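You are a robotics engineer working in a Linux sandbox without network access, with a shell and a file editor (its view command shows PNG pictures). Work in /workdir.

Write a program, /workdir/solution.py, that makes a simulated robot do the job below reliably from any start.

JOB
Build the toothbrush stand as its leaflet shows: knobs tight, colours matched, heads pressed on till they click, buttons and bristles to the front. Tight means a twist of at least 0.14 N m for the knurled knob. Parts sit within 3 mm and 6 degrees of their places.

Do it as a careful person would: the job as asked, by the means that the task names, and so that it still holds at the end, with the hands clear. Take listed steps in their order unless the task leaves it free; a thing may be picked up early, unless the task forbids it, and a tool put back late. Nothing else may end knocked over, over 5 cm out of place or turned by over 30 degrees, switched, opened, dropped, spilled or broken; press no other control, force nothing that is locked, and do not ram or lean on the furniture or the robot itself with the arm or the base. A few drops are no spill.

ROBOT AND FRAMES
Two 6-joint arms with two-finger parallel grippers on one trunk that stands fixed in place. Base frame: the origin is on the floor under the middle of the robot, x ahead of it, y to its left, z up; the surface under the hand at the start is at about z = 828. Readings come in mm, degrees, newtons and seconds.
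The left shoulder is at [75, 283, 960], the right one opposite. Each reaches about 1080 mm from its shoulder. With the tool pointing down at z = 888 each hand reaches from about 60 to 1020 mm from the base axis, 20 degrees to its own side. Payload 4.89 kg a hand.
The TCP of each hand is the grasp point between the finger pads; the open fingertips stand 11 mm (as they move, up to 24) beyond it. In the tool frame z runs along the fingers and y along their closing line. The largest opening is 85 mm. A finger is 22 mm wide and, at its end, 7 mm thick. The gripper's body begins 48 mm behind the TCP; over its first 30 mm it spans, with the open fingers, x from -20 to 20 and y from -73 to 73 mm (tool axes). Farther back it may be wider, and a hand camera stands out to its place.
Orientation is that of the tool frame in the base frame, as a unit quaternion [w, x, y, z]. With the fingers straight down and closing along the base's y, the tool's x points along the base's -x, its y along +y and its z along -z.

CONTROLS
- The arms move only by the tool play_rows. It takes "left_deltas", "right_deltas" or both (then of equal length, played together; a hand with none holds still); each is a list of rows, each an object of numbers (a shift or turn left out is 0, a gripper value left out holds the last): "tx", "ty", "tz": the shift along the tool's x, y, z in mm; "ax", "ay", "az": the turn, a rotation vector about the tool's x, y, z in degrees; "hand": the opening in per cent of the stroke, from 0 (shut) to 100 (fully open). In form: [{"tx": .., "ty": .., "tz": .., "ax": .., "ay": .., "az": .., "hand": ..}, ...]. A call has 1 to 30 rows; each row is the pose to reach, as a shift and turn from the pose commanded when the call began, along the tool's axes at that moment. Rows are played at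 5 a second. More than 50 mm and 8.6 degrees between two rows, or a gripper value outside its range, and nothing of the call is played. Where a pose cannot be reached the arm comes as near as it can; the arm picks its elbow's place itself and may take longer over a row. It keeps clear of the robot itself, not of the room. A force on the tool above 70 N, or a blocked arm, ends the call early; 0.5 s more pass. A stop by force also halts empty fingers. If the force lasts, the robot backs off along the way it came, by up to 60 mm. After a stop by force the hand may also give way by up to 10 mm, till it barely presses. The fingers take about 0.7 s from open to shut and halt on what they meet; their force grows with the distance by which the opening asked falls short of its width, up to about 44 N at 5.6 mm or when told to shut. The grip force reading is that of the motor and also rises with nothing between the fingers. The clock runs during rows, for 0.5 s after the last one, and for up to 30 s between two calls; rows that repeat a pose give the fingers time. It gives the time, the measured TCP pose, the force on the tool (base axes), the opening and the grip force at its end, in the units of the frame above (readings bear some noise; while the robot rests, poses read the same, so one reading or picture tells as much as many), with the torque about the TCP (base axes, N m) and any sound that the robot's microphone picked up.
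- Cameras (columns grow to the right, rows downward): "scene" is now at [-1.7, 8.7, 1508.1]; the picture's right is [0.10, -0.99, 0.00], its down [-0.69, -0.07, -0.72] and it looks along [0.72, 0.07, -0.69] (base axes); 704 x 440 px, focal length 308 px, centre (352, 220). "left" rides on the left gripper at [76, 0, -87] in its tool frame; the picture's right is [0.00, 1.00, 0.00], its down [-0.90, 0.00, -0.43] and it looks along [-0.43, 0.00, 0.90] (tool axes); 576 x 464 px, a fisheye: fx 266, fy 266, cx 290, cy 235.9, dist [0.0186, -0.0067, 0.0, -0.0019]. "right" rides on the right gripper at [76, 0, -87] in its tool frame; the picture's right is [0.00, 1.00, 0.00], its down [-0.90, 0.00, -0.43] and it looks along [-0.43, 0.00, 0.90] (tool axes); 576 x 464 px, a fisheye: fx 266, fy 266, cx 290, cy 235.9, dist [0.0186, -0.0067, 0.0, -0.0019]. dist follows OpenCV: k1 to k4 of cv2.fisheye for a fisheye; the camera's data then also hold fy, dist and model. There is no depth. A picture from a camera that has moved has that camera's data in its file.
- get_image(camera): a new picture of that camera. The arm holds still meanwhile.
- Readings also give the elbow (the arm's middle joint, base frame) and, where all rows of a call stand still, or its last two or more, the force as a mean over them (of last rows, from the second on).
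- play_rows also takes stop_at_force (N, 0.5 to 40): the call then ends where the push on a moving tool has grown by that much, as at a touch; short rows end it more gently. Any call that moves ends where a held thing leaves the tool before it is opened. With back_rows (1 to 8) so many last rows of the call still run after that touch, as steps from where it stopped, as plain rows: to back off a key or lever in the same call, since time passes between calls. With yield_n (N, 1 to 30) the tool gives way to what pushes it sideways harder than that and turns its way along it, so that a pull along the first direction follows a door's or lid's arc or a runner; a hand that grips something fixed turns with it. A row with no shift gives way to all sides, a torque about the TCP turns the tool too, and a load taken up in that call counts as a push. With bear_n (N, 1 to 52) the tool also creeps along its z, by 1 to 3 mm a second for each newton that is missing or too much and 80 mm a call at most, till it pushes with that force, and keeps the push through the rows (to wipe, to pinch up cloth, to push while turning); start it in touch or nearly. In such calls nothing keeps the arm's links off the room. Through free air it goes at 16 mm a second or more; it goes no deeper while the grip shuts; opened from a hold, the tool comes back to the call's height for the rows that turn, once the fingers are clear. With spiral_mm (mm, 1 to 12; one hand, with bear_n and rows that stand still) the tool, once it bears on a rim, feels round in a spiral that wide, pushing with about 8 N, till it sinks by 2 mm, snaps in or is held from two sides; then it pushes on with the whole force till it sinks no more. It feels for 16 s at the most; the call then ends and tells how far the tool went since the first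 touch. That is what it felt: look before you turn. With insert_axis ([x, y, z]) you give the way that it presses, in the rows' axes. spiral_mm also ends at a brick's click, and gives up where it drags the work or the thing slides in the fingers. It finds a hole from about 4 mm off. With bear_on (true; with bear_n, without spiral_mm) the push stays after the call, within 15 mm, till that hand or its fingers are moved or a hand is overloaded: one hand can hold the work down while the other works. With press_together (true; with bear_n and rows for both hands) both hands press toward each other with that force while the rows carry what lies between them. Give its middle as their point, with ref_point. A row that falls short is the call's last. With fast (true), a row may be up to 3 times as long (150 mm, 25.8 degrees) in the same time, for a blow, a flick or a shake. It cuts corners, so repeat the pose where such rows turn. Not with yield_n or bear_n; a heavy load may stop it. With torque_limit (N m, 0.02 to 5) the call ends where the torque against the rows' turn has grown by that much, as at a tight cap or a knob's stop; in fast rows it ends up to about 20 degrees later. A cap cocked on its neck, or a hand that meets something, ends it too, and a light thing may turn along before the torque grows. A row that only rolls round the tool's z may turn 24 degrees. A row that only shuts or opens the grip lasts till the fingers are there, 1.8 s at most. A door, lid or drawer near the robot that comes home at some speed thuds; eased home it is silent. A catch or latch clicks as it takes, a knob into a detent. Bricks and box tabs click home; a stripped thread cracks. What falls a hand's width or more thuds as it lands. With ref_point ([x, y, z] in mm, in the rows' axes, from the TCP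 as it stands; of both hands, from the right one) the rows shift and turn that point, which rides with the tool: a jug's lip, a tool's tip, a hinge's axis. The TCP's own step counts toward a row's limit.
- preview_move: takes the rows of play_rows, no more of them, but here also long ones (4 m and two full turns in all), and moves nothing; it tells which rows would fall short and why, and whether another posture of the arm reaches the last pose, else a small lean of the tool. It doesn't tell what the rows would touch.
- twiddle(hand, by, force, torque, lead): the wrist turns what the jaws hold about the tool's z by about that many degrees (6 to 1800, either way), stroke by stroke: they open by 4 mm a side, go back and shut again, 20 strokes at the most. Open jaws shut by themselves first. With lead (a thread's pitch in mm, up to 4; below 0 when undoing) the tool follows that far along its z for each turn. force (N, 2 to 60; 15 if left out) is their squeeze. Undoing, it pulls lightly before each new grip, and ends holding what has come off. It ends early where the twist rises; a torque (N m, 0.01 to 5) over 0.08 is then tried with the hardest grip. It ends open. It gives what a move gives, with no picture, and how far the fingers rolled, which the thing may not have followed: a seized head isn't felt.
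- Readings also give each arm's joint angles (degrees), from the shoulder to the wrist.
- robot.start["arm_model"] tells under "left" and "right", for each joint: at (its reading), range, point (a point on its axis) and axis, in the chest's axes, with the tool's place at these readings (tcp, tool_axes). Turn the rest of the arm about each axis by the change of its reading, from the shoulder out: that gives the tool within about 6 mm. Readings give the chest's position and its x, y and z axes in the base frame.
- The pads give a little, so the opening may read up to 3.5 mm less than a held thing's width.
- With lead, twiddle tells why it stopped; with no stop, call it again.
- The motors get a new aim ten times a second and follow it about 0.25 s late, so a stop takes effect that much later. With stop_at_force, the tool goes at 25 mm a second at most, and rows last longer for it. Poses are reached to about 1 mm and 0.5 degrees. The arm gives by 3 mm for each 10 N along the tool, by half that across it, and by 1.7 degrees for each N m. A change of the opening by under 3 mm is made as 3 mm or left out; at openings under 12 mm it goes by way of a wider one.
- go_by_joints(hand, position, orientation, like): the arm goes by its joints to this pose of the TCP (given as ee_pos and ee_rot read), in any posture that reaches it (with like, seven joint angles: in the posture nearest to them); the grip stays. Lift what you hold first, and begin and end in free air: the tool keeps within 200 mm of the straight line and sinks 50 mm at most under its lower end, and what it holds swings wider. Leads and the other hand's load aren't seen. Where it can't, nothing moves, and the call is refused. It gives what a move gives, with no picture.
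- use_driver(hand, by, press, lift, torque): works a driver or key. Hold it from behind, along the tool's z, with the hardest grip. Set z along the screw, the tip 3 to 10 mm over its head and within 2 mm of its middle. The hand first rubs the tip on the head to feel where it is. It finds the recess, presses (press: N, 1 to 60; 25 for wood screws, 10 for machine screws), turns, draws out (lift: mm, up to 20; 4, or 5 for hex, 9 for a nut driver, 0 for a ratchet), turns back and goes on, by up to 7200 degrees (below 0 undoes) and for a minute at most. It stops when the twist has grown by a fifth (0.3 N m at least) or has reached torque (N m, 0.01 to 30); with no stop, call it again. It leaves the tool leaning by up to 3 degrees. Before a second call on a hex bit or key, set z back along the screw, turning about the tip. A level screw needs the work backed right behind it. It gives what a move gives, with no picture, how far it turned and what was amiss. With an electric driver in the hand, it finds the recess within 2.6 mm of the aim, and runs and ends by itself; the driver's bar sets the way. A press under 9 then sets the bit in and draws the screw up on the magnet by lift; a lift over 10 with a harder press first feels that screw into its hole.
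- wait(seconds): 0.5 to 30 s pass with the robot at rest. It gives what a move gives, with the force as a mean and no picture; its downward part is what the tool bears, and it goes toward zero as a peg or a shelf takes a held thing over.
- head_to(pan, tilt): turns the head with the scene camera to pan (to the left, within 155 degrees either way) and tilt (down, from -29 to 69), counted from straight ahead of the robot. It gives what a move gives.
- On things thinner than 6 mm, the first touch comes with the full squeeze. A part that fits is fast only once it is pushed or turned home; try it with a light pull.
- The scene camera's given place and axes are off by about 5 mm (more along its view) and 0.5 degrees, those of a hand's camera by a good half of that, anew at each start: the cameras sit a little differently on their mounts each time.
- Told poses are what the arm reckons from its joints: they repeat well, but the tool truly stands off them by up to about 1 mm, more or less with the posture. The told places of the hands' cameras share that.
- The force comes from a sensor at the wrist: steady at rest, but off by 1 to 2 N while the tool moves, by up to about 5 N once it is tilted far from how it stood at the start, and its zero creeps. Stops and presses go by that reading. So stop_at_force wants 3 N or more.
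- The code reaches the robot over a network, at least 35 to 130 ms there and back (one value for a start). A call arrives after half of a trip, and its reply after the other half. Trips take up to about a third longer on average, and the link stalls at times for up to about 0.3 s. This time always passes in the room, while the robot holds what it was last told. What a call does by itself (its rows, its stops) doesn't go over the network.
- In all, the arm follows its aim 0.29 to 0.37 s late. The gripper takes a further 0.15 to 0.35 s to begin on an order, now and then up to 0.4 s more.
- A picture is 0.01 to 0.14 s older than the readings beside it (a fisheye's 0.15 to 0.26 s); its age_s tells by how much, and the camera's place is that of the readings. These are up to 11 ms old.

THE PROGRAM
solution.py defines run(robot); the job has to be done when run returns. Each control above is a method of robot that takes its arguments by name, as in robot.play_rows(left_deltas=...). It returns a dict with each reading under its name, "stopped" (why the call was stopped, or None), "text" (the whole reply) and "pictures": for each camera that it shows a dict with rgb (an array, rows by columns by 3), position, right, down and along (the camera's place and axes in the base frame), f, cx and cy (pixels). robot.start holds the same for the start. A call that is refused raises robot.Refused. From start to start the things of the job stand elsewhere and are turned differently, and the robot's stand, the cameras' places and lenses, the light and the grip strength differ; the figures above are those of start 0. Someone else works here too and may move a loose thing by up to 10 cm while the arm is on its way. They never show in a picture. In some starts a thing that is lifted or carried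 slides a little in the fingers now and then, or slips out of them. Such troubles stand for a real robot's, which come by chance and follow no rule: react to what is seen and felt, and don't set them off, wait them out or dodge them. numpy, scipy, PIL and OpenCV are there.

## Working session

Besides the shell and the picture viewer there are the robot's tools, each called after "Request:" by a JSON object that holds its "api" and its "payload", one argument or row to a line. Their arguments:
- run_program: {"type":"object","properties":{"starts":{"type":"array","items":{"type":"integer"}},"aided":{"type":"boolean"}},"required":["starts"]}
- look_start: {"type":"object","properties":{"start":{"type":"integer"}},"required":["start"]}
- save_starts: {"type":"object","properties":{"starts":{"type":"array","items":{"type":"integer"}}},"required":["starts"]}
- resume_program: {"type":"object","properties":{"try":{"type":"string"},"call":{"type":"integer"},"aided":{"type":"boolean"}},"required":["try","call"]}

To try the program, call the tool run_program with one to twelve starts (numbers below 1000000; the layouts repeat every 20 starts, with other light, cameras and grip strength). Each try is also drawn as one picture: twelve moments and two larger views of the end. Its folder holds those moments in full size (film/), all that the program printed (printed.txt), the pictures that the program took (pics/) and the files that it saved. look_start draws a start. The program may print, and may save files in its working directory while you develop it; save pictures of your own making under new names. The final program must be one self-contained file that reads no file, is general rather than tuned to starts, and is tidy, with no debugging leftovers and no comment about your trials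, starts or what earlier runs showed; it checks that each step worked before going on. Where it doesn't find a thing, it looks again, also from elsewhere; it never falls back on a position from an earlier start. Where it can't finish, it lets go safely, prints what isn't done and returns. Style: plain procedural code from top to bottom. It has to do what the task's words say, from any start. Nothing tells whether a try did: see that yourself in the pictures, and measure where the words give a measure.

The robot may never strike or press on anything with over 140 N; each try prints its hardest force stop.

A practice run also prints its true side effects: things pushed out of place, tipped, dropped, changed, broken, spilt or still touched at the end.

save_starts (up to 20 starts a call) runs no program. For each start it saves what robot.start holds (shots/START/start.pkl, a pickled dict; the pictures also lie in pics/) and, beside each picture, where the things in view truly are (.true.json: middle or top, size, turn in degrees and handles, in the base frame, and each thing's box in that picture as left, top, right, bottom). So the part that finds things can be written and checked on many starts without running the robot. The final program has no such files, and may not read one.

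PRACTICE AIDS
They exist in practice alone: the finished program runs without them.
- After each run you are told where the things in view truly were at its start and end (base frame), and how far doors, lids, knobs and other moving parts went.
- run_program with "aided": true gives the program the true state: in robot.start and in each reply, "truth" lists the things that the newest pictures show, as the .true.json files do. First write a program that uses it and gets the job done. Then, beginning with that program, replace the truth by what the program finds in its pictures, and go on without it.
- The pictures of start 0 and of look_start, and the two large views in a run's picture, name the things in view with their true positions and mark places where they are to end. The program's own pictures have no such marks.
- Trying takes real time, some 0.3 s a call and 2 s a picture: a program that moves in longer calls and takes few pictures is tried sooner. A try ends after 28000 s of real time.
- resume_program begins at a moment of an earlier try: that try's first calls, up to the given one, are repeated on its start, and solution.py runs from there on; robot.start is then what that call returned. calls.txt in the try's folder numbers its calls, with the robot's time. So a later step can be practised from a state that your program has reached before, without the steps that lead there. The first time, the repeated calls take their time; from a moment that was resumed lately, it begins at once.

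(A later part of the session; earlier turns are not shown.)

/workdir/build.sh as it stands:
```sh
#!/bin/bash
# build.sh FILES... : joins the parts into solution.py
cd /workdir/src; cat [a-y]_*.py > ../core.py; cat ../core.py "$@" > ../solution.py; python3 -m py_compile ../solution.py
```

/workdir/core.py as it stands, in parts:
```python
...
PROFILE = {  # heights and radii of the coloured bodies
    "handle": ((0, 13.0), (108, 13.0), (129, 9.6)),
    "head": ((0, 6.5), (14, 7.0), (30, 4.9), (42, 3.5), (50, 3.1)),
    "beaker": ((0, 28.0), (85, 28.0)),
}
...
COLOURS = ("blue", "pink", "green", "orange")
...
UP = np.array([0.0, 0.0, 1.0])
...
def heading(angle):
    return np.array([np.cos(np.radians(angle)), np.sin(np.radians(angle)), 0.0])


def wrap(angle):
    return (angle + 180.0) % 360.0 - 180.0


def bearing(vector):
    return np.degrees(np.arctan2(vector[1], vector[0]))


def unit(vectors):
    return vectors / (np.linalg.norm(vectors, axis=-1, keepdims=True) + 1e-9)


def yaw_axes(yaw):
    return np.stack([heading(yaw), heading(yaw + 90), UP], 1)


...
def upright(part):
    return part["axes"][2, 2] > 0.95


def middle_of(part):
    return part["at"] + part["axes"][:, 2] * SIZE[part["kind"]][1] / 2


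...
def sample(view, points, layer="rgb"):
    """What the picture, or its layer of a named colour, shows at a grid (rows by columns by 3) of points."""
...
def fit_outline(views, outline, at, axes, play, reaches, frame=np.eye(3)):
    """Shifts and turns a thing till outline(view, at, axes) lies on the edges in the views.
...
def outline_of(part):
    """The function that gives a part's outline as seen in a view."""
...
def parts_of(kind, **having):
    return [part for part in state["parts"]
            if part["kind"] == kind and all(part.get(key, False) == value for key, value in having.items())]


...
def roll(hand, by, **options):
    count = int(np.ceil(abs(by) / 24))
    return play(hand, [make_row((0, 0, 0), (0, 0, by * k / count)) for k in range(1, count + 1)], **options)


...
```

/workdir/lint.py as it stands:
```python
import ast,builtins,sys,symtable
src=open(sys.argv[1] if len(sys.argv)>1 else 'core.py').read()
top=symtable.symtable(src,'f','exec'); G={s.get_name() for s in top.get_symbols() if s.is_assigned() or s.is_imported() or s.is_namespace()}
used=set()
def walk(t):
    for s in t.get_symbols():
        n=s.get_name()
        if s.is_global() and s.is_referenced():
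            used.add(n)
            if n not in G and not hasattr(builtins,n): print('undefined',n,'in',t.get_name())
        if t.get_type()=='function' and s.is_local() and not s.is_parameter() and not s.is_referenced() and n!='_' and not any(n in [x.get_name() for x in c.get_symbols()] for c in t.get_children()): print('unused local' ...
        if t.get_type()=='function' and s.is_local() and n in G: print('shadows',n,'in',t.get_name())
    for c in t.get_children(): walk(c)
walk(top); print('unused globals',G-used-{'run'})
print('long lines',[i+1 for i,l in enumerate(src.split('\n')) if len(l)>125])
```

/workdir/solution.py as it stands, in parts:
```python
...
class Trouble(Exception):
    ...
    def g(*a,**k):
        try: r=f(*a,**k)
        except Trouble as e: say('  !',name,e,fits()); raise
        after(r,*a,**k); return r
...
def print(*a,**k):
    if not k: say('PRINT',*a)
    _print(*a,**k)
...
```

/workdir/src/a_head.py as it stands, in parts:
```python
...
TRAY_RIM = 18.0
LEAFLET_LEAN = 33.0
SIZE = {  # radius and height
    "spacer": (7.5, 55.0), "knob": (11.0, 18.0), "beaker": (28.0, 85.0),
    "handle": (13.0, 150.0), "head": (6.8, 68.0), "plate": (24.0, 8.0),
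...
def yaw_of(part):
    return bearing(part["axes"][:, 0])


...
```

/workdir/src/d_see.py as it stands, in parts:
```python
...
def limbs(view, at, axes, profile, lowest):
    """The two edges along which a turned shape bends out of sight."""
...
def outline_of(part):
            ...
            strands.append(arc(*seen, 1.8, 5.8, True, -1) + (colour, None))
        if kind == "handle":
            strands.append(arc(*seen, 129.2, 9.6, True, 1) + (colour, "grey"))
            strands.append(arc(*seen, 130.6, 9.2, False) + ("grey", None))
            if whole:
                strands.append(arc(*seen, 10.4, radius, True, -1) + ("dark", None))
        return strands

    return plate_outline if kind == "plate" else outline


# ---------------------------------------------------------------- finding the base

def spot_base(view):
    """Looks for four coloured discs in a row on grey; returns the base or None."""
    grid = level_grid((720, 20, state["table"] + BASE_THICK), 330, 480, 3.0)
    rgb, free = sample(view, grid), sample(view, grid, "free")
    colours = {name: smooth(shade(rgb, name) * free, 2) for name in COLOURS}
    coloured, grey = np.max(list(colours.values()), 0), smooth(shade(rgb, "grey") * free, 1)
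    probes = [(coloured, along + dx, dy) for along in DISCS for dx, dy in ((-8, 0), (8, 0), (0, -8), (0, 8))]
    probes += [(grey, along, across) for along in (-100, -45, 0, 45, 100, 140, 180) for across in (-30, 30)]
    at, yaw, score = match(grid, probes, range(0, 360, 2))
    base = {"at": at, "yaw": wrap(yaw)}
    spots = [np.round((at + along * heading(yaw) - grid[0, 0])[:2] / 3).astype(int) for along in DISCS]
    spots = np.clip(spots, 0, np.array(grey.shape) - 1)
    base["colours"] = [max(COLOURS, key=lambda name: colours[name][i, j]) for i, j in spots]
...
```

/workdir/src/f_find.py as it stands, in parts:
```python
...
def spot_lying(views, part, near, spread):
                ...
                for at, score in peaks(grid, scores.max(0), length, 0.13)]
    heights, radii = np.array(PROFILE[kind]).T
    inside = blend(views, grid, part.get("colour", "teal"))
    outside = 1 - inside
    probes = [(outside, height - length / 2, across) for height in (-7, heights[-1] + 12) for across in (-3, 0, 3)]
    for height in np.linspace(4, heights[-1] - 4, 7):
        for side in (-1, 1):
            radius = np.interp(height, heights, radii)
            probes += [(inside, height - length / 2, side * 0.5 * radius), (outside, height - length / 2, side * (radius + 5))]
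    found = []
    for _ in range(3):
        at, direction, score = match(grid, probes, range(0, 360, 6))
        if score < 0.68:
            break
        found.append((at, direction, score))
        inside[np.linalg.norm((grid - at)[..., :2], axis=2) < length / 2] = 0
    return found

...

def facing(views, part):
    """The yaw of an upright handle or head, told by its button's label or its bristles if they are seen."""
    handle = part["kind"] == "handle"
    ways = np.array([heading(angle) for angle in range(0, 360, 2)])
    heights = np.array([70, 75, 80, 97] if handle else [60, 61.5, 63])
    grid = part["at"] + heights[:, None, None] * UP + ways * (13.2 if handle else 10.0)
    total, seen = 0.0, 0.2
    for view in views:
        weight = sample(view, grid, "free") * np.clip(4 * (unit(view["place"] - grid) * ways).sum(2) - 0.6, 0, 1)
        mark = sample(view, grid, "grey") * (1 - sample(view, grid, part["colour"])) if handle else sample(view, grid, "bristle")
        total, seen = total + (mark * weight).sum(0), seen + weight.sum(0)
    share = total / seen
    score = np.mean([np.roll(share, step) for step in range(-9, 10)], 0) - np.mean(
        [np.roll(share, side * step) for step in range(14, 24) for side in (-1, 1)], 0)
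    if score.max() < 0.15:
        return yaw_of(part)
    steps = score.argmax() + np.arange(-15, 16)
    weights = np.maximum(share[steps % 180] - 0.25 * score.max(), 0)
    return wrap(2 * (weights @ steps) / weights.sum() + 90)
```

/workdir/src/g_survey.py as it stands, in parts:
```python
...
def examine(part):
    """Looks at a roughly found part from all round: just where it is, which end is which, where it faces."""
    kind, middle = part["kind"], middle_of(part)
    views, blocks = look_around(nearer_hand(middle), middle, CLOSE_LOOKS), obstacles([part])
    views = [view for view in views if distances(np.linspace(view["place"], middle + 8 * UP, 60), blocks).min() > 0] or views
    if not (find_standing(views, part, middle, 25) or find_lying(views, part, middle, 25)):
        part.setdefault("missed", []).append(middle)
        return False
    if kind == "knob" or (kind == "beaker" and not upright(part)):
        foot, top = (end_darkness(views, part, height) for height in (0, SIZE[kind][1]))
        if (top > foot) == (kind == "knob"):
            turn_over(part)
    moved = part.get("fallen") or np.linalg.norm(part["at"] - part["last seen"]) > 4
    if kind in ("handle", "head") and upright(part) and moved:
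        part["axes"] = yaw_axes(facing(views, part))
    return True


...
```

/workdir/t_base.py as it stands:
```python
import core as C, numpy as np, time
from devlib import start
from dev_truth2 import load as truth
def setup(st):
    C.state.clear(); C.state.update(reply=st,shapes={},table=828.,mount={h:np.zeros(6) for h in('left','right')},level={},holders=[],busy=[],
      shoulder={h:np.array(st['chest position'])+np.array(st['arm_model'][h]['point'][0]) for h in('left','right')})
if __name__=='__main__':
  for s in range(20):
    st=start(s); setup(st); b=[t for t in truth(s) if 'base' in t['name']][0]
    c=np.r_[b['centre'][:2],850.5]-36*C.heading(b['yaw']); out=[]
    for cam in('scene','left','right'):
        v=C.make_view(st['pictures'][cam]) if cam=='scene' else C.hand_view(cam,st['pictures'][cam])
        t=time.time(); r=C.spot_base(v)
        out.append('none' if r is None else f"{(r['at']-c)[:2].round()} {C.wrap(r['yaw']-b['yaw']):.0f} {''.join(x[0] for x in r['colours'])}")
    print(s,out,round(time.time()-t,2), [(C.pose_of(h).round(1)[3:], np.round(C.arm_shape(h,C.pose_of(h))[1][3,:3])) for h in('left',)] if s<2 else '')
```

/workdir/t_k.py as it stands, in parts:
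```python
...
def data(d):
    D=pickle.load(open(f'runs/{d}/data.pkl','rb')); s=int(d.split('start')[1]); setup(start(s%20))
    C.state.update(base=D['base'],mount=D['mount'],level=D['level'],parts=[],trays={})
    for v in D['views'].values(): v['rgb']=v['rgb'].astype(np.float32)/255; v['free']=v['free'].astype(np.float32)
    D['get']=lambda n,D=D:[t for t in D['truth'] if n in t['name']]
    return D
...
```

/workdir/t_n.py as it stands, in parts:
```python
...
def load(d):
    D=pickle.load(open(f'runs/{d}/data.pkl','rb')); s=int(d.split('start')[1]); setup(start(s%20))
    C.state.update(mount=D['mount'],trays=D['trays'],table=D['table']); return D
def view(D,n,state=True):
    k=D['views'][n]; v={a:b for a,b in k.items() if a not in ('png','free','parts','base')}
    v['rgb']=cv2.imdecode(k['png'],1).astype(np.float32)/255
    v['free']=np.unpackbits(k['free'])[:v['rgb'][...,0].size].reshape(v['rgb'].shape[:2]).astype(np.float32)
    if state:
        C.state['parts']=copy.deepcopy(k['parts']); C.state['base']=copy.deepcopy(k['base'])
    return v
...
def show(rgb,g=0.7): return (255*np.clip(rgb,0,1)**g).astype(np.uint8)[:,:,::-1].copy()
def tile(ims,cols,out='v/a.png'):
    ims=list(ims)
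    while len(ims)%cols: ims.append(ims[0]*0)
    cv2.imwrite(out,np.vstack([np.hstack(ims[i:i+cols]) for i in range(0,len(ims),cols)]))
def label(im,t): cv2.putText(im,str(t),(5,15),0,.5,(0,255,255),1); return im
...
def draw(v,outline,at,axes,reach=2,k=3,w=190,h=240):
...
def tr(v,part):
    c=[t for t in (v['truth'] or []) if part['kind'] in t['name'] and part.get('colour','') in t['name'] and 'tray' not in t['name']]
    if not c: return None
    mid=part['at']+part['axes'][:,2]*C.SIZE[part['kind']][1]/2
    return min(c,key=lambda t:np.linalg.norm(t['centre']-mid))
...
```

```bash
cd /workdir && python3 t_n.py 022_start90 41 42 43 44 45 48 && python3 - <<'EOF'
from t_n import *
D=load('022_start90')
for n,k in enumerate(D['views']): print(n,k['tag'],end=' | ')
EOF
```

```text
0 look_around/calibrate | 1 look_around/calibrate | 2 look_around/calibrate | 3 look_around/calibrate | 4 look_around/calibrate | 5 look_around/calibrate | 6 look_around/calibrate | 7 look_around/calibrate | 8 look_around/survey_tray | 9 look_around/survey_tray | 10 look_around/survey_tray | 11 look_around/survey_tray | 12 look_around/calibrate | 13 look_around/calibrate | 14 look_around/calibrate | 15 look_around/calibrate | 16 look_around/calibrate | 17 look_around/calibrate | 18 look_around/calibrate | 19 look_around/calibrate | 20 look_around/survey_tray | 21 look_around/survey_tray | 22 look_around/survey_tray | 23 look_around/survey_tray | 24 look_again/take | 25 hover/insert | 26 advance/install | 27 look_again/take | 28 hover/insert | 29 advance/install | 30 look_again/take | 31 hover/insert | 32 plate_starts/insert | 33 advance/install | 34 look_again/take | 35 hover/insert | 36 look_again/take | 37 hover/insert | 38 look_again/take | 39 hover/insert | 40 advance/install | 41 look_again/take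 | 42 hover/insert | 43 look_around/locate_stand | 44 look_around/recover | 45 look_around/recover | 46 look_again/take | 47 hover/insert | 48 advance/install | 49 look_again/take | 50 look_around/search | 51 look_around/search | 52 look_around/search | 53 look_around/examine | 54 look_around/examine | 55 look_around/examine | 56 look_around/examine | 57 look_around/examine | 58 hover/insert | 59 advance/install | 60 look_again/take | 61 hover/insert | 62 advance/install | 63 look_again/take | 64 hover/insert | 65 advance/install | 66 look_again/take | 67 hover/insert | 68 advance/install | 69 look_again/take | 70 hover/insert | 71 advance/install | 72 look_again/take | 73 hover/insert | 74 insert/advance | 75 advance/install | 76 look_around/locate_stand | 
```

View /workdir/v/a.png

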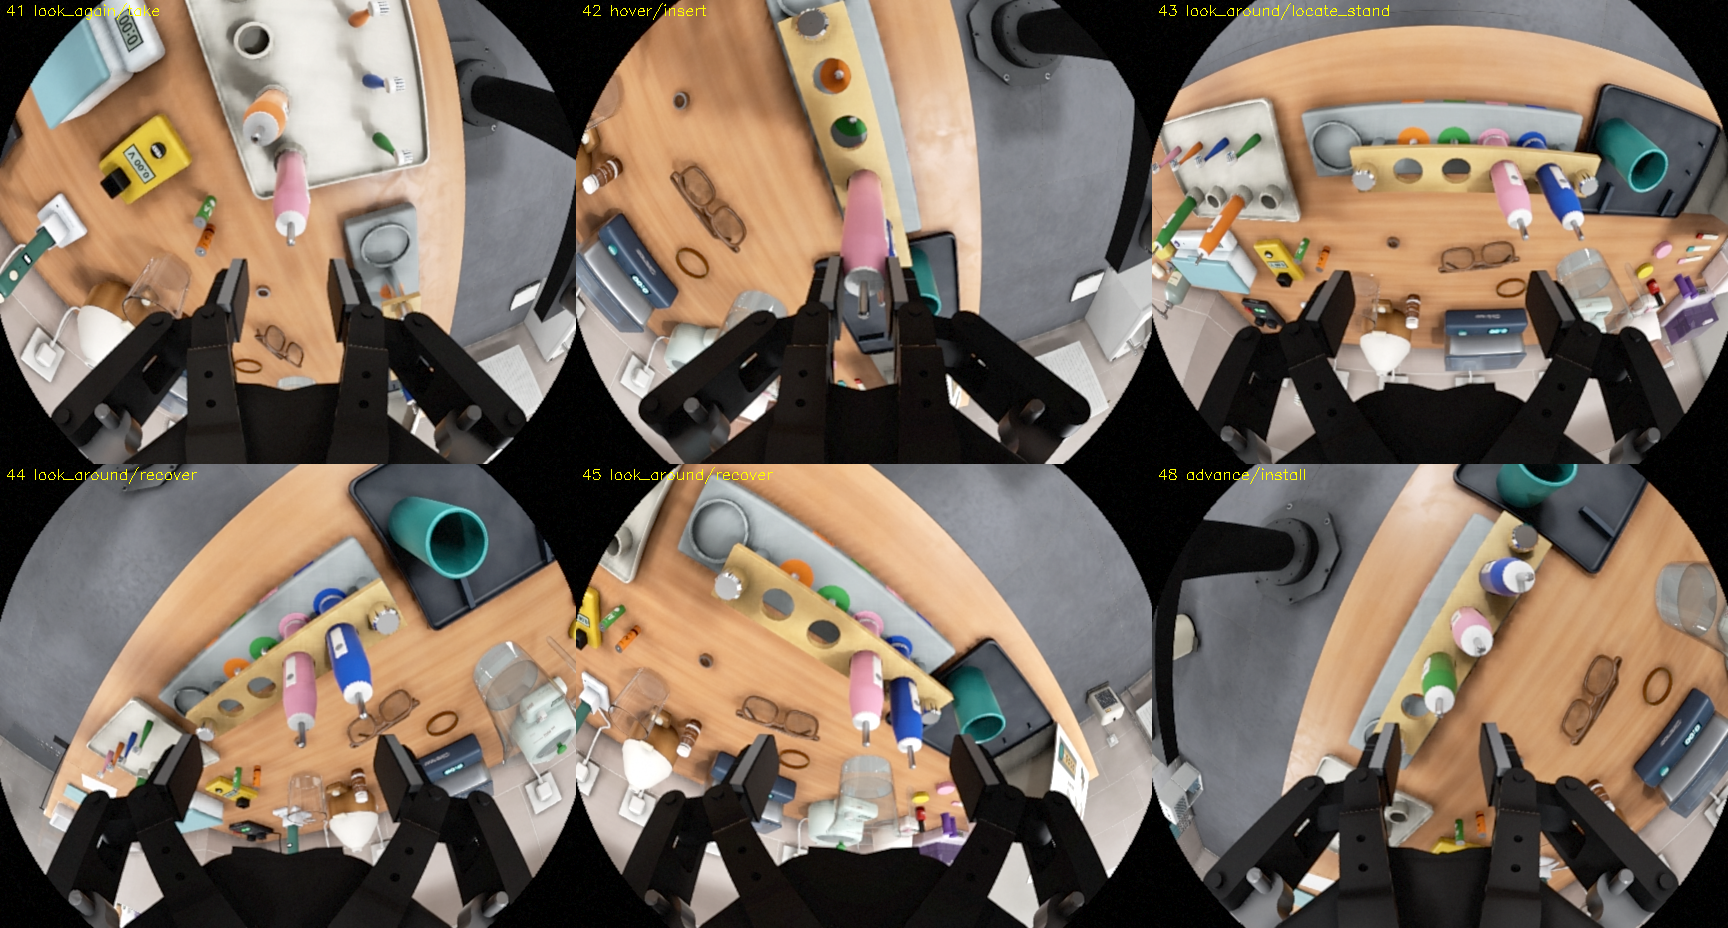

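```bash
cd /workdir && cat > t_y.py <<'EOF'
from t_n import *
def unwrap(v,at,yaw,k=5):
    ang=np.arange(-90,90.1,0.23**-1/k*1.0); hs=np.arange(132,20,-1/k)
    ways=np.array([C.heading(yaw-90+a) for a in ang]); r=np.interp(hs,*np.array(C.PROFILE['handle']).T)
    return show(C.sample(v,at+hs[:,None,None]*C.UP+ways[None]*r[:,None,None]),1)
ims=[]
for d,ns,col in (('022_start90',(43,44,45),'pink'),('022_start90',(43,44),'blue'),('022_start90',(53,54,55,56),'orange')):
    D=load(d)
    for n in ns:
        v=view(D,n); p=C.parts_of('handle',colour=col)[0]; t=tr(v,p) if 'at' in p else None
        if t is None: continue
        at=np.array(t['centre'])-(0,0,75)
        a,ax,sh,c=C.fit_outline([v],C.outline_of(dict(p,axes=np.eye(3))),at,np.eye(3),(1.5,1.5,1,0,0,0),(3,1.5))
        ims.append(label(unwrap(v,a,t['yaw']),f"{n} {C.wrap(C.bearing(v['place']-at)-t['yaw']+90):.0f}")); print(n,a-at,sh,t['yaw'],np.linalg.norm(v['place']-at-90*C.UP))
tile(ims,9)
EOF
python3 t_y.py
```

```text
43 [ 0.40167613 -0.14989099 -0.10955875] 0.8421052631578947 -95.0 231.75411237326097
44 [ 0.08565282  0.52533673 -0.27524985] 0.8421052631578947 -95.0 213.49252767540798
45 [0.30827977 0.16808751 0.00762367] 0.8026315789473685 -95.0 211.11709455815114
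43 [ 0.15873704 -0.62196863 -0.26866556] 0.7236842105263158 -91.0 247.83810393646144
44 [-0.14909707 -0.14489396 -0.24298159] 0.8552631578947368 -91.0 200.0481843562952
53 [ 0.03203429  0.12627795 -0.14988794] 0.631578947368421 -95.0 184.13404336340204
54 [-0.10223698  0.48689843 -0.22150069] 0.5263157894736842 -95.0 212.86679128421744
55 [0.54934487 0.14873446 0.16748203] 0.34210526315789475 -95.0 198.51383080390534
56 [-0.01731493 -0.17570205 -0.20725143] 0.7105263157894737 -95.0 212.05279376871738
```

View /workdir/v/a.png

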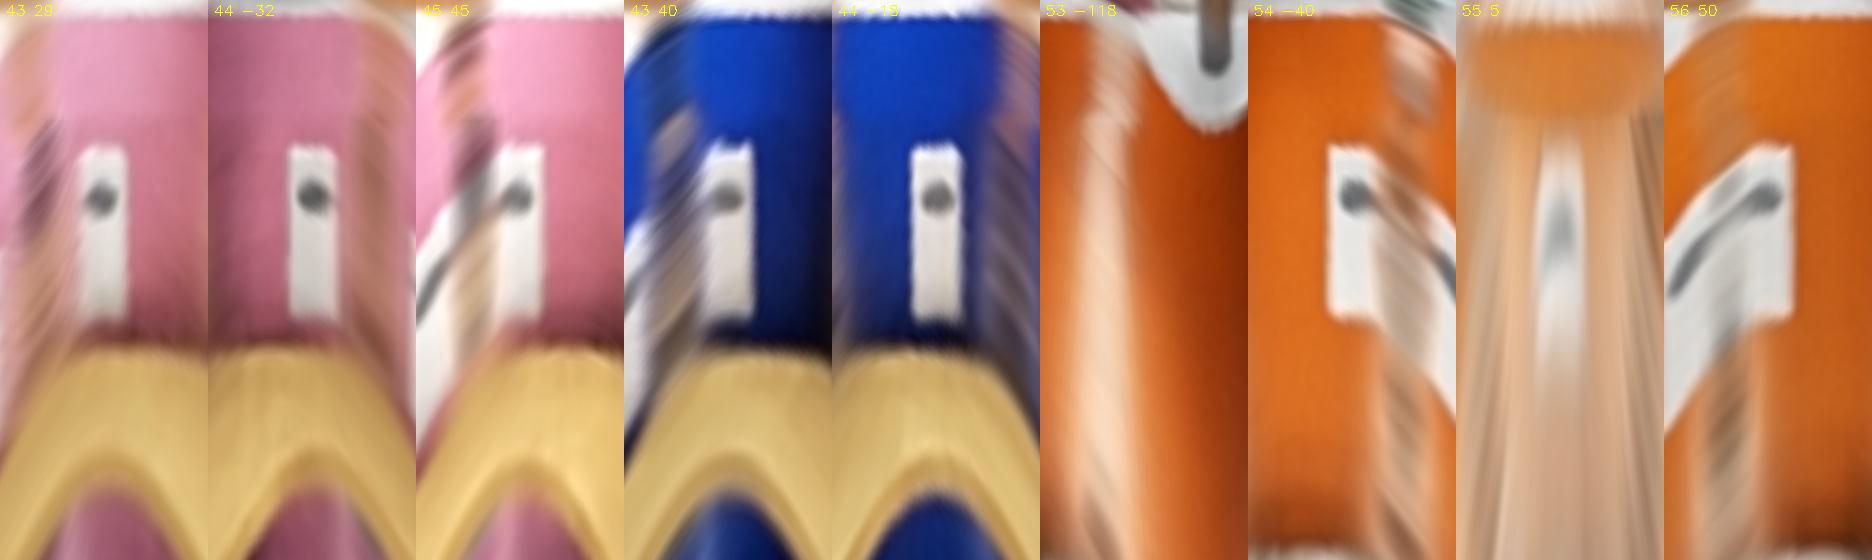

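```bash
cd /workdir && cp -r src old/src8 && cat > t_lab.py <<'EOF'
from t_n import *
import glob,os
def label_outline(part,half,rad):
    def outline(view, at, axes):
        strands = C.outline_of(part)(view, at, axes)[:1]
        heights = np.arange(72.0, 101.0, 2.0)[:, None]
        for side in (-1, 1):
            way = axes @ C.heading(side * half - 90)
            if C.unit((view["place"] - at) * (1, 1, 0)) @ way > 0.5:
                points = at + rad * way + heights * axes[:, 2]
                strands.append((points, 0 * points + axes[:, 2], 0 * points + side * np.cross(way, axes[:, 2]), part["colour"], "grey"))
        return strands
    return outline
S=[]
for d in sorted(glob.glob('runs/0[12]*')):
    d=d[5:]
    if d<'013' or not os.path.exists(f'runs/{d}/data.pkl'): continue
    D=load(d)
    for n,k in enumerate(D['views']):
        if not k['truth'] or not k['base']: continue
        v=None
        for p in k['parts']:
            if p['kind']=='handle' and 'at' in p and not p.get('held') and C.upright(p):
                t=tr(k,p)
                if t is None or np.linalg.norm(t['centre']-C.middle_of(p))>4: continue
                off=k['place']-p['at']-85*C.UP; a=C.wrap(C.bearing(off)-t['yaw']+90); el=np.degrees(np.arcsin(off[2]/np.linalg.norm(off)))
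                if abs(a)<50 and np.linalg.norm(off)<300 and el<62:
                    v=v or view(D,n); S.append((d,n,v,p,t['yaw'],a,el,np.linalg.norm(off)))
print(len(S))
for half,rad in ((21,13.0),(21,13.3),(19,13.3),(23,13.3)):
    E=[]
    for d,n,v,p,y,a,el,r in S:
        ax=C.yaw_axes(y+4)
        at,axes,sh,c=C.fit_outline([v],label_outline(p,half,rad),p['at'],ax,(1.5,1.5,0,0.5,0.5,15),(3,2,1.2))
        E.append((C.wrap(C.bearing(axes[:,0])-y),a,el,r,sh,c,p.get('placed',0),C.COLOURS.index(p['colour'])))
    E=np.array(E,float); g=E[:,4]>0.5
    print(half,rad,g.sum(),'mean',E[g,0].mean().round(2),'sd',E[g,0].std().round(2),'p95',np.percentile(abs(E[g,0]),95).round(1),'slope',np.polyfit(E[g,1],E[g,0],1).round(3))
    for lo,hi in((-50,-38),(-38,-15),(-15,15),(15,38),(38,50)):
        m=g&(E[:,1]>lo)&(E[:,1]<=hi); print('   ',lo,hi,m.sum(),E[m,0].mean().round(2),E[m,0].std().round(2),abs(E[m,0]).max().round(1))
EOF
python3 t_lab.py
```

```text
206
21 13.0 156 mean 1.55 sd 2.03 p95 5.9 slope [-0.043  0.911]
    -50 -38 52 3.09 1.76 6.5
    -38 -15 38 1.91 1.56 6.6
    -15 15 35 0.33 0.63 1.3
    15 38 19 0.21 2.19 7.8
    38 50 12 -0.64 0.93 2.4
21 13.3 156 mean 1.32 sd 1.8 p95 5.2 slope [-0.027  0.915]
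    -50 -38 52 2.38 1.69 5.7
    -38 -15 38 1.5 1.66 6.1
    -15 15 35 0.36 0.64 1.7
    15 38 19 0.66 2.36 9.2
    38 50 12 -0.03 0.97 2.0
19 13.3 157 mean 0.68 sd 1.47 p95 3.4 slope [0.013 0.865]
    -50 -38 51 0.51 1.69 3.8
    -38 -15 38 0.47 1.49 4.8
    -15 15 36 0.29 0.62 1.9
    15 38 20 1.47 1.52 6.7
    38 50 12 1.93 0.97 4.0
23 13.3 156 mean 2.06 sd 2.87 p95 7.1 slope [-0.074  0.976]
    -50 -38 52 4.3 1.69 7.6
    -38 -15 38 3.05 1.96 7.5
    -15 15 35 0.63 1.25 3.6
    15 38 19 -0.88 3.18 10.7
    38 50 12 -1.98 0.97 3.7
```

```bash
cd /workdir && python3 - <<'EOF'
import re
def sub(f,a,b):
    s=open(f).read(); assert s.count(a)==1,(f,a,s.count(a)); open(f,'w').write(s.replace(a,b))
# label outline
sub('src/d_see.py','''    return plate_outline if kind == "plate" else outline
''','''    return plate_outline if kind == "plate" else outline


def label_outline(colour):
    """The function that gives a handle's sides and the edges of the label round its button."""
    def outline(view, at, axes):
        strands = [limbs(view, at, axes, PROFILE["handle"], 66) + (colour, None)]
        for side in (-1, 1):
            way = axes @ heading(side * LABEL_HALF_ANGLE - 90)
            if unit((view["place"] - at) * (1, 1, 0)) @ way > 0.5:
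                points = at + 13.3 * way + np.outer(np.arange(72, 101, 2), axes[:, 2])
                along, outward = (np.tile(row, (len(points), 1)) for row in (axes[:, 2], side * np.cross(way, axes[:, 2])))
                strands.append((points, along, outward, colour, "grey"))
        return strands

    return outline
''')
sub('src/a_head.py','LEAFLET_LEAN = 33.0\n','LEAFLET_LEAN = 33.0\nLABEL_HALF_ANGLE = 20.0\n')
sub('src/f_find.py','''"""The yaw of an upright handle or head, told by its button's label or its bristles if they are seen."""''',
 '''"""The yaw of an upright handle or head, told by its button's label or its bristles; None if they are not seen."""''')
sub('src/f_find.py','''        mark = sample(view, grid, "grey") * (1 - sample(view, grid, part["colour"])) if handle else sample(view, grid, "bristle")
''','''        mark = sample(view, grid, "grey" if handle else "bristle") * (1 - handle * sample(view, grid, part["colour"]))
''')
sub('src/f_find.py','''        return yaw_of(part)
    steps''','''        return None
    steps''')
sub('src/f_find.py','''    return wrap(2 * (weights @ steps) / weights.sum() + 90)
''','''    yaw = wrap(2 * (weights @ steps) / weights.sum() + 90)
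    if handle:
        squarest = max(views, key=lambda view: unit(view["place"] - middle_of(part)) @ heading(yaw - 90))
        _, axes, share, _ = fit_outline([squarest], label_outline(part["colour"]), part["at"], yaw_axes(yaw),
                                        (1.5, 1.5, 0, 0.5, 0.5, 15), (4, 3, 2, 1.2))
        yaw = bearing(axes[:, 0]) if share > 0.5 else yaw
    return yaw
''')
sub('src/f_find.py','''            probes += [(inside, height - length / 2, side * 0.5 * radius), (outside, height - length / 2, side * (radius + 5))]
''','''            probes.append((inside, height - length / 2, side * 0.5 * radius))
            probes.append((outside, height - length / 2, side * (radius + 5)))
''')
sub('src/g_survey.py','''    if kind in ("handle", "head") and upright(part) and moved:
        part["axes"] = yaw_axes(facing(views, part))
''','''    yaw = facing(views, part) if kind in ("handle", "head") and upright(part) and moved else None
    if yaw is not None:
        part["axes"] = yaw_axes(yaw)
''')
EOF
./build.sh dev.txt && python3 lint.py | tail -1 && cat > t_lab2.py <<'EOF'
from t_n import *
import glob,os
S=[]
for d in sorted(glob.glob('runs/0[12]*')):
    d=d[5:]
    if d<'013' or not os.path.exists(f'runs/{d}/data.pkl'): continue
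    D=load(d)
    for n,k in enumerate(D['views']):
        if not k['truth'] or not k['base']: continue
        v=None
        for p in k['parts']:
            if p['kind']=='handle' and 'at' in p and not p.get('held') and C.upright(p):
                t=tr(k,p)
                if t is None or np.linalg.norm(t['centre']-C.middle_of(p))>4: continue
                off=k['place']-p['at']-85*C.UP; a=C.wrap(C.bearing(off)-t['yaw']+90); el=np.degrees(np.arcsin(off[2]/np.linalg.norm(off)))
                if np.linalg.norm(off)<300 and el<62:
                    v=v or view(D,n); f=C.facing([v],p)
                    S.append((d,n,p['colour'],p.get('placed',False),a,el,np.linalg.norm(off),np.nan if f is None else C.wrap(f-t['yaw'])))
for lo,hi in((0,15),(15,30),(30,45),(45,60),(60,90),(90,181)):
    E=np.array([s[-1] for s in S if lo<=abs(s[4])<hi]); g=np.isfinite(E)
    print(lo,hi,len(E),'seen',g.sum(),'rms',np.sqrt((E[g]**2).mean()).round(1) if g.any() else 0,'max',abs(E[g]).max().round(1) if g.any() else 0)
for s in S:
    if (abs(s[4])<30 and not abs(s[-1])<2.2) or (abs(s[4])>90 and np.isfinite(s[-1])): print(s[:4],np.round(s[4:],1))
EOF
python3 t_lab2.py
```

```text
long lines []
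0 15 38 seen 38 rms 1.1 max 5.4
15 30 50 seen 41 rms 14.1 max 87.8
30 45 85 seen 60 rms 2.3 max 7.6
45 60 164 seen 117 rms 17.4 max 131.0
60 90 418 seen 204 rms 67.6 max 167.7
90 181 373 seen 121 rms 124.9 max 179.3
('013_start13', 39, 'pink', False) [-19.8  14.1 294.5   nan]
('013_start13', 40, 'pink', False) [ 22.8  14.7 277.8   nan]
('013_start13', 40, 'green', False) [-18.1  15.  271.4   nan]
('013_start13', 49, 'orange', False) [-16.9  32.8 232.4   3.1]
('013_start13', 50, 'pink', False) [ 25.6  15.2 284.4   5.9]
('013_start13', 55, 'blue', False) [-100.4   34.   239.2  177.6]
('013_start13', 59, 'blue', False) [-168.3   54.5  184.6  123.1]
('013_start13', 63, 'green', False) [-100.9   52.9  256.2  -26.5]
('013_start13', 64, 'blue', False) [-112.2   55.7  258.8  171.4]
('013_start13', 64, 'green', False) [-105.5   46.3  295.7  -42.7]
('013_start13', 65, 'pink', False) [117.6  51.4 278.2  32.7]
('013_start13', 66, 'blue', False) [-125.2   44.6  192.7  173.2]
('013_start13', 67, 'blue', False) [-105.7   47.4  264.2 -169.5]
('013_start13', 68, 'pink', False) [102.2  59.  182.8  23.1]
('013_start13', 69, 'pink', False) [109.4  49.3 277.   44.1]
('013_start13', 70, 'blue', False) [ 150.7   40.9  206.1 -143.3]
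('013_start13', 76, 'blue', False) [ 18.5  32.8 232.6   3.3]
('013_start13', 77, 'green', False) [ 24.5  15.2 282.3   nan]
('013_start13', 82, 'blue', False) [107.7  54.7 252.2  29. ]
('013_start13', 85, 'blue', False) [-163.9   52.3  184.8  -96.4]
('013_start13', 87, 'pink', False) [103.   43.2 265.3  54.4]
('013_start13', 88, 'blue', False) [ 93.6  34.3 206.6 151.5]
('013_start13', 88, 'orange', False) [ 92.7  26.6 260.2  57.6]
('013_start13', 89, 'blue', False) [ 128.4   33.2  265.7 -164.3]
('013_start13', 89, 'green', False) [ 140.8   39.3  229.7 -149.9]
('013_start5', 44, 'blue', False) [-107.1   50.8  237.7  170.6]
('013_start5', 54, 'orange', True) [-90.2  41.6 283.9 -45.9]
('013_start5', 56, 'orange', True) [-90.3  41.6 286.3 -43.4]
('013_start5', 64, 'blue', True) [ -96.7   28.5  298.5 -160.5]
('016_start26', 69, 'blue', True) [157.3  60.7 248.9  97.5]
('020_start40', 60, 'blue', False) [ -96.7   46.6  299.8 -103.2]
('020_start40', 62, 'blue', False) [-136.9   37.9  248.4  154.7]
('020_start40', 63, 'blue', False) [-104.1   49.3  262.3  176.6]
('020_start40', 65, 'pink', False) [101.9  40.2 238.2  46.1]
('020_start40', 66, 'blue', False) [ 158.5   41.5  254.5 -135.4]
('020_start40', 66, 'green', False) [ 177.5   43.6  244.3 -114.3]
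('020_start40', 73, 'blue', False) [-143.7   39.2  241.4  148.4]
('020_start40', 74, 'blue', False) [-105.9   52.4  232.5  175.9]
('020_start40', 74, 'green', False) [-100.9   42.3  273.4  -57.9]
('020_start40', 76, 'blue', False) [ 113.2   57.2  165.8 -179.3]
('020_start40', 76, 'pink', False) [100.   33.6 251.9  54.8]
('020_start40', 76, 'orange', False) [103.9  43.1 204.   40.9]
('020_start40', 77, 'blue', False) [ 151.2   40.3  260.8 -142.4]
('020_start40', 77, 'green', False) [ 168.9   43.6  244.4 -122.9]
('020_start47', 57, 'pink', False) [ 28.5  38.6 275.4 -18.1]
('020_start47', 58, 'blue', False) [-121.9   43.4  205.5  174.2]
('020_start47', 62, 'blue', False) [ 147.6   43.8  205.9 -147. ]
('020_start47', 91, 'orange', True) [-24.9  45.  273.8 -87.8]
('020_start47', 94, 'pink', True) [-25.2  44.7 284.2   2.5]
('020_start47', 97, 'blue', True) [112.5  47.8 269.   65.2]
('020_start53', 31, 'pink', False) [-20.9  20.8 273.8   5. ]
('020_start53', 35, 'pink', False) [-25.9  24.1 235.2   nan]
('020_start53', 37, 'pink', False) [-24.7  32.6 273.2   nan]
('020_start53', 59, 'pink', False) [-29.7  18.9 239.4   nan]
('020_start53', 67, 'pink', False) [-29.7  18.8 239.2   nan]
('020_start53', 102, 'pink', False) [-30.   19.1 239.4   nan]
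('020_start53', 112, 'blue', False) [-128.3   49.3  199.9  168.7]
('020_start53', 112, 'green', False) [-116.2   39.7  237.5  -47.8]
('020_start53', 113, 'blue', False) [-107.8   51.3  271.2  173.8]
('020_start53', 114, 'pink', False) [103.3  58.7 204.8  32.6]
('020_start53', 115, 'orange', False) [121.2  56.  255.9  58. ]
('020_start53', 116, 'blue', False) [145.2  42.3 224.8  78. ]
('020_start53', 116, 'orange', False) [131.1  36.  257.3  61. ]
('020_start53', 118, 'blue', False) [-115.3   56.8  264.   169.8]
('020_start53', 118, 'green', False) [-107.8   47.5  299.4 -172.7]
('020_start53', 120, 'blue', False) [-127.1   49.3  199.9  170. ]
('020_start53', 120, 'green', False) [-115.3   39.6  237.9  -47.7]
('020_start53', 121, 'blue', False) [-106.6   51.2  272.4  175.9]
('020_start53', 122, 'green', False) [-104.9   61.6  181.9  -34.4]
('020_start53', 124, 'blue', False) [147.7  42.1 227.1  80.7]
('020_start53', 124, 'green', False) [ 168.7   46.4  210.2 -126.1]
('020_start53', 125, 'green', False) [-103.1   61.1  240.9 -176.8]
('020_start53', 126, 'blue', False) [-122.1   60.6  253.3  160.7]
('020_start53', 127, 'orange', False) [120.1  54.9 271.   56.2]
('020_start53', 128, 'blue', False) [-129.5   47.7  205.6  166.5]
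('020_start53', 128, 'green', False) [-117.5   38.7  243.5  -49.2]
('020_start53', 129, 'blue', False) [-106.6   50.9  271.5  175.9]
('020_start53', 130, 'green', False) [-104.6   61.6  181.7  -33.3]
('020_start53', 132, 'blue', False) [148.1  41.7 227.   81.6]
('020_start53', 132, 'green', False) [ 169.1   45.9  210.3 -125.3]
('020_start53', 134, 'blue', False) [-122.5   60.9  253.6  165.5]
('020_start53', 134, 'green', False) [-111.7   51.1  284.6  -45.9]
('020_start53', 135, 'orange', False) [120.   54.8 271.6  57.1]
('020_start53', 136, 'blue', False) [-127.1   49.3  201.1  169.6]
('020_start53', 136, 'green', False) [-115.4   39.6  239.1  -47.8]
('020_start53', 137, 'blue', False) [-106.8   51.1  271.5  175.2]
('020_start53', 138, 'green', False) [-104.3   61.8  181.8  -33.5]
('020_start53', 140, 'blue', False) [148.2  41.9 227.7  82.3]
('020_start53', 140, 'green', False) [ 169.2   46.1  211.1 -124.6]
('020_start53', 141, 'green', False) [-103.3   61.   240.7  -27.5]
('020_start53', 142, 'blue', False) [-122.    60.9  252.7  164.6]
('020_start53', 142, 'green', False) [-111.4   51.   283.8  -47. ]
('020_start53', 144, 'blue', False) [-129.    47.7  205.6  168.8]
('020_start53', 145, 'blue', False) [-106.8   51.1  272.6  176.8]
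('020_start53', 148, 'blue', False) [ 147.8   42.   226.9 -145.1]
('020_start53', 148, 'green', False) [ 168.8   46.3  210.1 -126.1]
('020_start53', 150, 'blue', False) [-115.2   56.8  262.8  169.8]
('020_start53', 150, 'green', False) [-107.6   47.5  298.3 -173.4]
('020_start53', 152, 'blue', False) [-129.    47.7  205.5  166.9]
('020_start53', 152, 'green', False) [-117.2   38.6  243.6  -48.6]
('020_start53', 153, 'blue', False) [-106.9   51.   271.7  177.5]
('020_start53', 156, 'blue', False) [147.8  41.8 227.1  81.7]
('020_start53', 156, 'green', False) [ 168.7   46.1  210.2 -125.6]
('020_start53', 158, 'blue', False) [-115.6   56.8  263.4  168. ]
('020_start53', 158, 'green', False) [-107.9   47.6  298.8 -173. ]
('020_start53', 160, 'blue', False) [-129.3   47.6  205.6  166.5]
('020_start53', 160, 'green', False) [-117.4   38.5  243.6  -49.2]
('020_start53', 161, 'blue', False) [-106.7   51.1  272.1  174.9]
('020_start53', 164, 'blue', False) [148.2  41.5 227.6  81.9]
('020_start53', 164, 'green', False) [ 169.    45.6  210.8 -124.7]
('020_start53', 166, 'blue', False) [-122.    60.8  253.   165.7]
('020_start53', 166, 'green', False) [-111.4   51.   284.1  -45.6]
('020_start53', 167, 'orange', False) [120.4  54.8 271.6  56.9]
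('020_start53', 168, 'blue', False) [-127.    49.5  200.9  154.1]
('020_start53', 168, 'green', False) [-115.2   39.8  238.8  -46.7]
('020_start53', 169, 'blue', False) [-107.2   51.   272.   169.7]
('020_start53', 170, 'green', False) [-103.9   61.1  182.1  -32.6]
('020_start53', 172, 'blue', False) [147.8  42.  228.3  81.8]
('020_start53', 172, 'green', False) [ 168.8   46.2  211.5 -125.5]
('020_start53', 174, 'blue', False) [-115.2   56.9  263.6  169.3]
('020_start53', 174, 'green', False) [-107.7   47.6  299.  -172.9]
('020_start53', 176, 'blue', False) [-129.5   47.4  205.6  167.4]
('020_start53', 177, 'blue', False) [-106.9   51.2  272.3  175. ]
('020_start53', 178, 'green', False) [-104.7   61.7  181.5  -35.3]
('020_start53', 179, 'orange', False) [120.4  56.6 254.8  57.9]
('020_start53', 180, 'blue', False) [148.   41.5 227.   83.2]
('020_start53', 180, 'green', False) [168.9  45.7 210.2 104.3]
('020_start53', 180, 'orange', False) [133.5  35.7 258.1  66.8]
('020_start53', 181, 'green', False) [-98.9  55.8 254.6 -19.1]
('020_start53', 182, 'blue', False) [-115.8   56.8  263.4  170. ]
('020_start53', 182, 'green', False) [-108.    47.6  298.7 -173. ]
('020_start53', 184, 'blue', False) [-129.3   48.   205.6  167.7]
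('020_start53', 185, 'blue', False) [-106.8   50.9  271.8  171. ]
('020_start53', 186, 'pink', False) [102.1  56.9 190.8  31.1]
('020_start53', 186, 'green', False) [-104.1   61.5  181.9  -34.6]
('020_start53', 188, 'blue', False) [147.9  41.9 227.7  82.9]
('020_start53', 188, 'green', False) [168.9  46.1 210.9 103.5]
('022_start83', 65, 'orange', True) [ -3.7  57.6 236.8   5.4]
```

```bash
cd /workdir && python3 - <<'EOF'
s=open('src/f_find.py').read()
i=s.index('def facing(views, part):')
s=s[:i]+'''def facing(views, part):
    """The rough yaw of an upright handle or head, told by its button's label or its bristles; None if they are not seen."""
    handle = part["kind"] == "handle"
    ways = np.array([heading(angle) for angle in range(0, 360, 2)])
    heights = np.array([70, 75, 80, 97] if handle else [60, 61.5, 63])
    grid = part["at"] + heights[:, None, None] * UP + ways * (13.2 if handle else 10.0)
    total, seen = 0.0, 0.2
    for view in views:
        weight = sample(view, grid, "free") * np.clip(4 * (unit(view["place"] - grid) * ways).sum(2) - 0.6, 0, 1)
        if handle:  # above the label the handle has to show its own colour, or something else is in the way
            weight = weight * sample(view, grid[-1:] + 11 * UP, part["colour"])
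            mark = sample(view, grid, "grey") * (1 - sample(view, grid, part["colour"]))
        else:
            mark = sample(view, grid, "bristle")
        total, seen = total + (mark * weight).sum(0), seen + weight.sum(0)
    share = total / seen
    score = np.mean([np.roll(share, step) for step in range(-9, 10)], 0) - np.mean(
        [np.roll(share, side * step) for step in range(14, 24) for side in (-1, 1)], 0)
    if score.max() < (0.35 if handle else 0.15):
        return None
    steps = score.argmax() + np.arange(-15, 16)
    weights = np.maximum(share[steps % 180] - 0.25 * score.max(), 0)
    return wrap(2 * (weights @ steps) / weights.sum() + 90)


def label_yaw(view, part):
    """The exact yaw of an upright handle, if the view shows both edges of its label."""
    colour = part["colour"]

    def outline(view, at, axes):
        return [limbs(view, at, axes, PROFILE["handle"], 66) + (colour, None)] + label_edges(view, at, axes, colour)

    best, most = None, 17
    for turn in (0, -15, 15, -30, 30):
        axes = yaw_axes(bearing(view["place"] - part["at"]) + 90 + turn)
        at, axes, _, _ = fit_outline([view], outline, part["at"], axes, (1.5, 1.5, 0, 0.5, 0.5, 15), (3, 2, 1.2))
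        count = fit_outline([view], lambda *seen: label_edges(*seen, colour), at, axes, np.zeros(6), (1.2,))[3]
        if count > most:
            best, most = bearing(axes[:, 0]), count
    return best
'''
open('src/f_find.py','w').write(s)
s=open('src/d_see.py').read()
i=s.index('def label_outline'); j=s.index('# ---------------------------------------------------------------- finding the base')
s=s[:i]+'''def label_edges(view, at, axes, colour):
    """The long edges of the label round a handle's button."""
    strands, heights = [], np.arange(72, 101, 2)
    for side in (-1, 1):
        way = axes @ heading(side * LABEL_HALF_ANGLE - 90)
        if unit((view["place"] - at) * (1, 1, 0)) @ way > 0.5:
            along, outward = (np.tile(row, (len(heights), 1)) for row in (axes[:, 2], side * np.cross(way, axes[:, 2])))
            strands.append((at + 13.3 * way + heights[:, None] * along, along, outward, colour, "grey"))
    return strands


'''+s[j:]
open('src/d_see.py','w').write(s)
EOF
./build.sh dev.txt && python3 lint.py | tail -1 && cat > t_lab2.py <<'EOF'
from t_n import *
import glob,os
S=[];M=[]
for d in sorted(glob.glob('runs/0[12]*')):
    d=d[5:]
    if d<'013' or not os.path.exists(f'runs/{d}/data.pkl'): continue
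    D=load(d); ex=[n for n,k in enumerate(D['views']) if k['tag'].endswith('examine')]
    for n,k in enumerate(D['views']):
        if not k['truth'] or not k['base'] or (d=='020_start53' and n>125): continue
        v=None
        for i,p in enumerate(k['parts']):
            if p['kind']=='handle' and 'at' in p and not p.get('held') and C.upright(p):
                t=tr(k,p)
                if t is None or np.linalg.norm(t['centre']-C.middle_of(p))>4: continue
                off=k['place']-p['at']-85*C.UP; a=C.wrap(C.bearing(off)-t['yaw']+90); el=np.degrees(np.arcsin(off[2]/np.linalg.norm(off)))
                if np.linalg.norm(off)<280 and 30<el<56:
                    v=v or view(D,n); f=C.label_yaw(v,p)
                    S.append((d,n,p['colour'],p.get('placed',False),a,el,np.linalg.norm(off),np.nan if f is None else C.wrap(f-t['yaw'])))
                if n in ex and n-1 not in ex and np.linalg.norm(off)<260:
                    vs=[view(D,m) for m in range(n,n+5) if m in ex]; f=C.facing(vs,p); M.append((d[4:],n,p['colour'][0],i==k['part'],None if f is None else round(C.wrap(f-t['yaw']))))
for lo,hi in((0,15),(15,30),(30,45),(45,60),(60,90),(90,181)):
    E=np.array([s[-1] for s in S if lo<=abs(s[4])<hi]); g=np.isfinite(E)
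    print(lo,hi,len(E),'seen',g.sum(),'rms',np.sqrt((E[g]**2).mean()).round(1) if g.any() else 0,'max',abs(E[g]).max().round(1) if g.any() else 0)
for s in [s for s in S if (abs(s[4])<30 and not abs(s[-1])<2.2) or abs(s[-1])>8][:14]: print(s[:4],np.round(s[4:],1))
print([m[2:] for m in M])
EOF
python3 t_lab2.py
```

```text
long lines []
0 15 13 seen 10 rms 0.6 max 0.9
15 30 25 seen 19 rms 1.1 max 2.6
30 45 36 seen 3 rms 1.3 max 1.7
45 60 67 seen 0 rms 0 max 0
60 90 168 seen 0 rms 0 max 0
90 181 112 seen 0 rms 0 max 0
('013_start13', 41, 'pink', False) [ -2.4  32.7 222.1   nan]
('013_start13', 49, 'pink', False) [  1.6  34.  224.9   nan]
('013_start13', 49, 'orange', False) [-16.9  32.8 232.4   2.6]
('013_start13', 76, 'blue', False) [ 18.5  32.8 232.6   nan]
('013_start13', 76, 'green', False) [  0.   34.2 224.5   nan]
('016_start29', 66, 'pink', True) [ 24.5  54.4 246.2   nan]
('020_start47', 57, 'pink', False) [ 28.5  38.6 275.4   nan]
('020_start47', 91, 'orange', True) [-24.9  45.  273.8   nan]
('020_start53', 37, 'pink', False) [-24.7  32.6 273.2   nan]
('022_start83', 62, 'blue', True) [-29.7  32.2 204.4   nan]
[('b', False, -2), ('p', False, -3), ('g', False, -1), ('o', False, -1), ('b', False, 2), ('p', False, 0), ('o', False, 2), ('b', False, None), ('p', False, None), ('o', False, None), ('b', False, None), ('p', False, None), ('g', False, None), ('o', False, None), ('b', False, -1), ('p', False, 0), ('g', False, 2), ('o', False, 1), ('b', False, None), ('p', False, 52), ('g', False, -76), ('o', False, None), ('b', False, None), ('p', False, None), ('g', False, None), ('b', False, None), ('p', False, 46), ('o', False, None), ('b', False, None), ('p', False, None), ('o', False, 49), ('b', True, 2), ('p', False, 1), ('o', False, 1), ('p', False, -2), ('p', False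, 2), ('o', False, None), ('p', False, 0), ('o', False, None), ('b', False, -9), ('p', False, -4), ('o', False, -3), ('p', False, 0), ('p', False, 0), ('o', False, None), ('p', False, 2), ('o', False, None), ('b', False, None), ('p', False, None), ('g', False, -46), ('o', False, None), ('b', False, None), ('p', False, None), ('g', False, -47), ('o', False, None), ('o', True, 0)]
```

```bash
cd /workdir && cat > t_y.py <<'EOF'
from t_n import *
ims=[]
for d,n,col in (('013_start13',41,'pink'),('013_start13',49,'pink'),('013_start13',76,'green'),('016_start29',66,'pink'),('020_start47',91,'orange'),('022_start83',62,'blue')):
    D=load(d); v=view(D,n); p=C.parts_of('handle',colour=col)[0]; t=tr(v,p)
    o=lambda view,at,axes:[C.limbs(view, at, axes, C.PROFILE["handle"], 66) + (col, None)] + C.label_edges(view, at, axes, col)
    at,ax,sh,c=C.fit_outline([v],o,p['at'],C.yaw_axes(t['yaw']),(1.5,1.5,0,.5,.5,15),(3,2,1.2))
    ims.append(draw(v,o,at,ax,1.2,5,140,220)); print(sh,c)
tile(ims,6)
EOF
python3 t_y.py
```

```text
1.0 16
0.0 0
0.0 0
0.6428571428571429 45
0.0 0
0.5967741935483871 37
```

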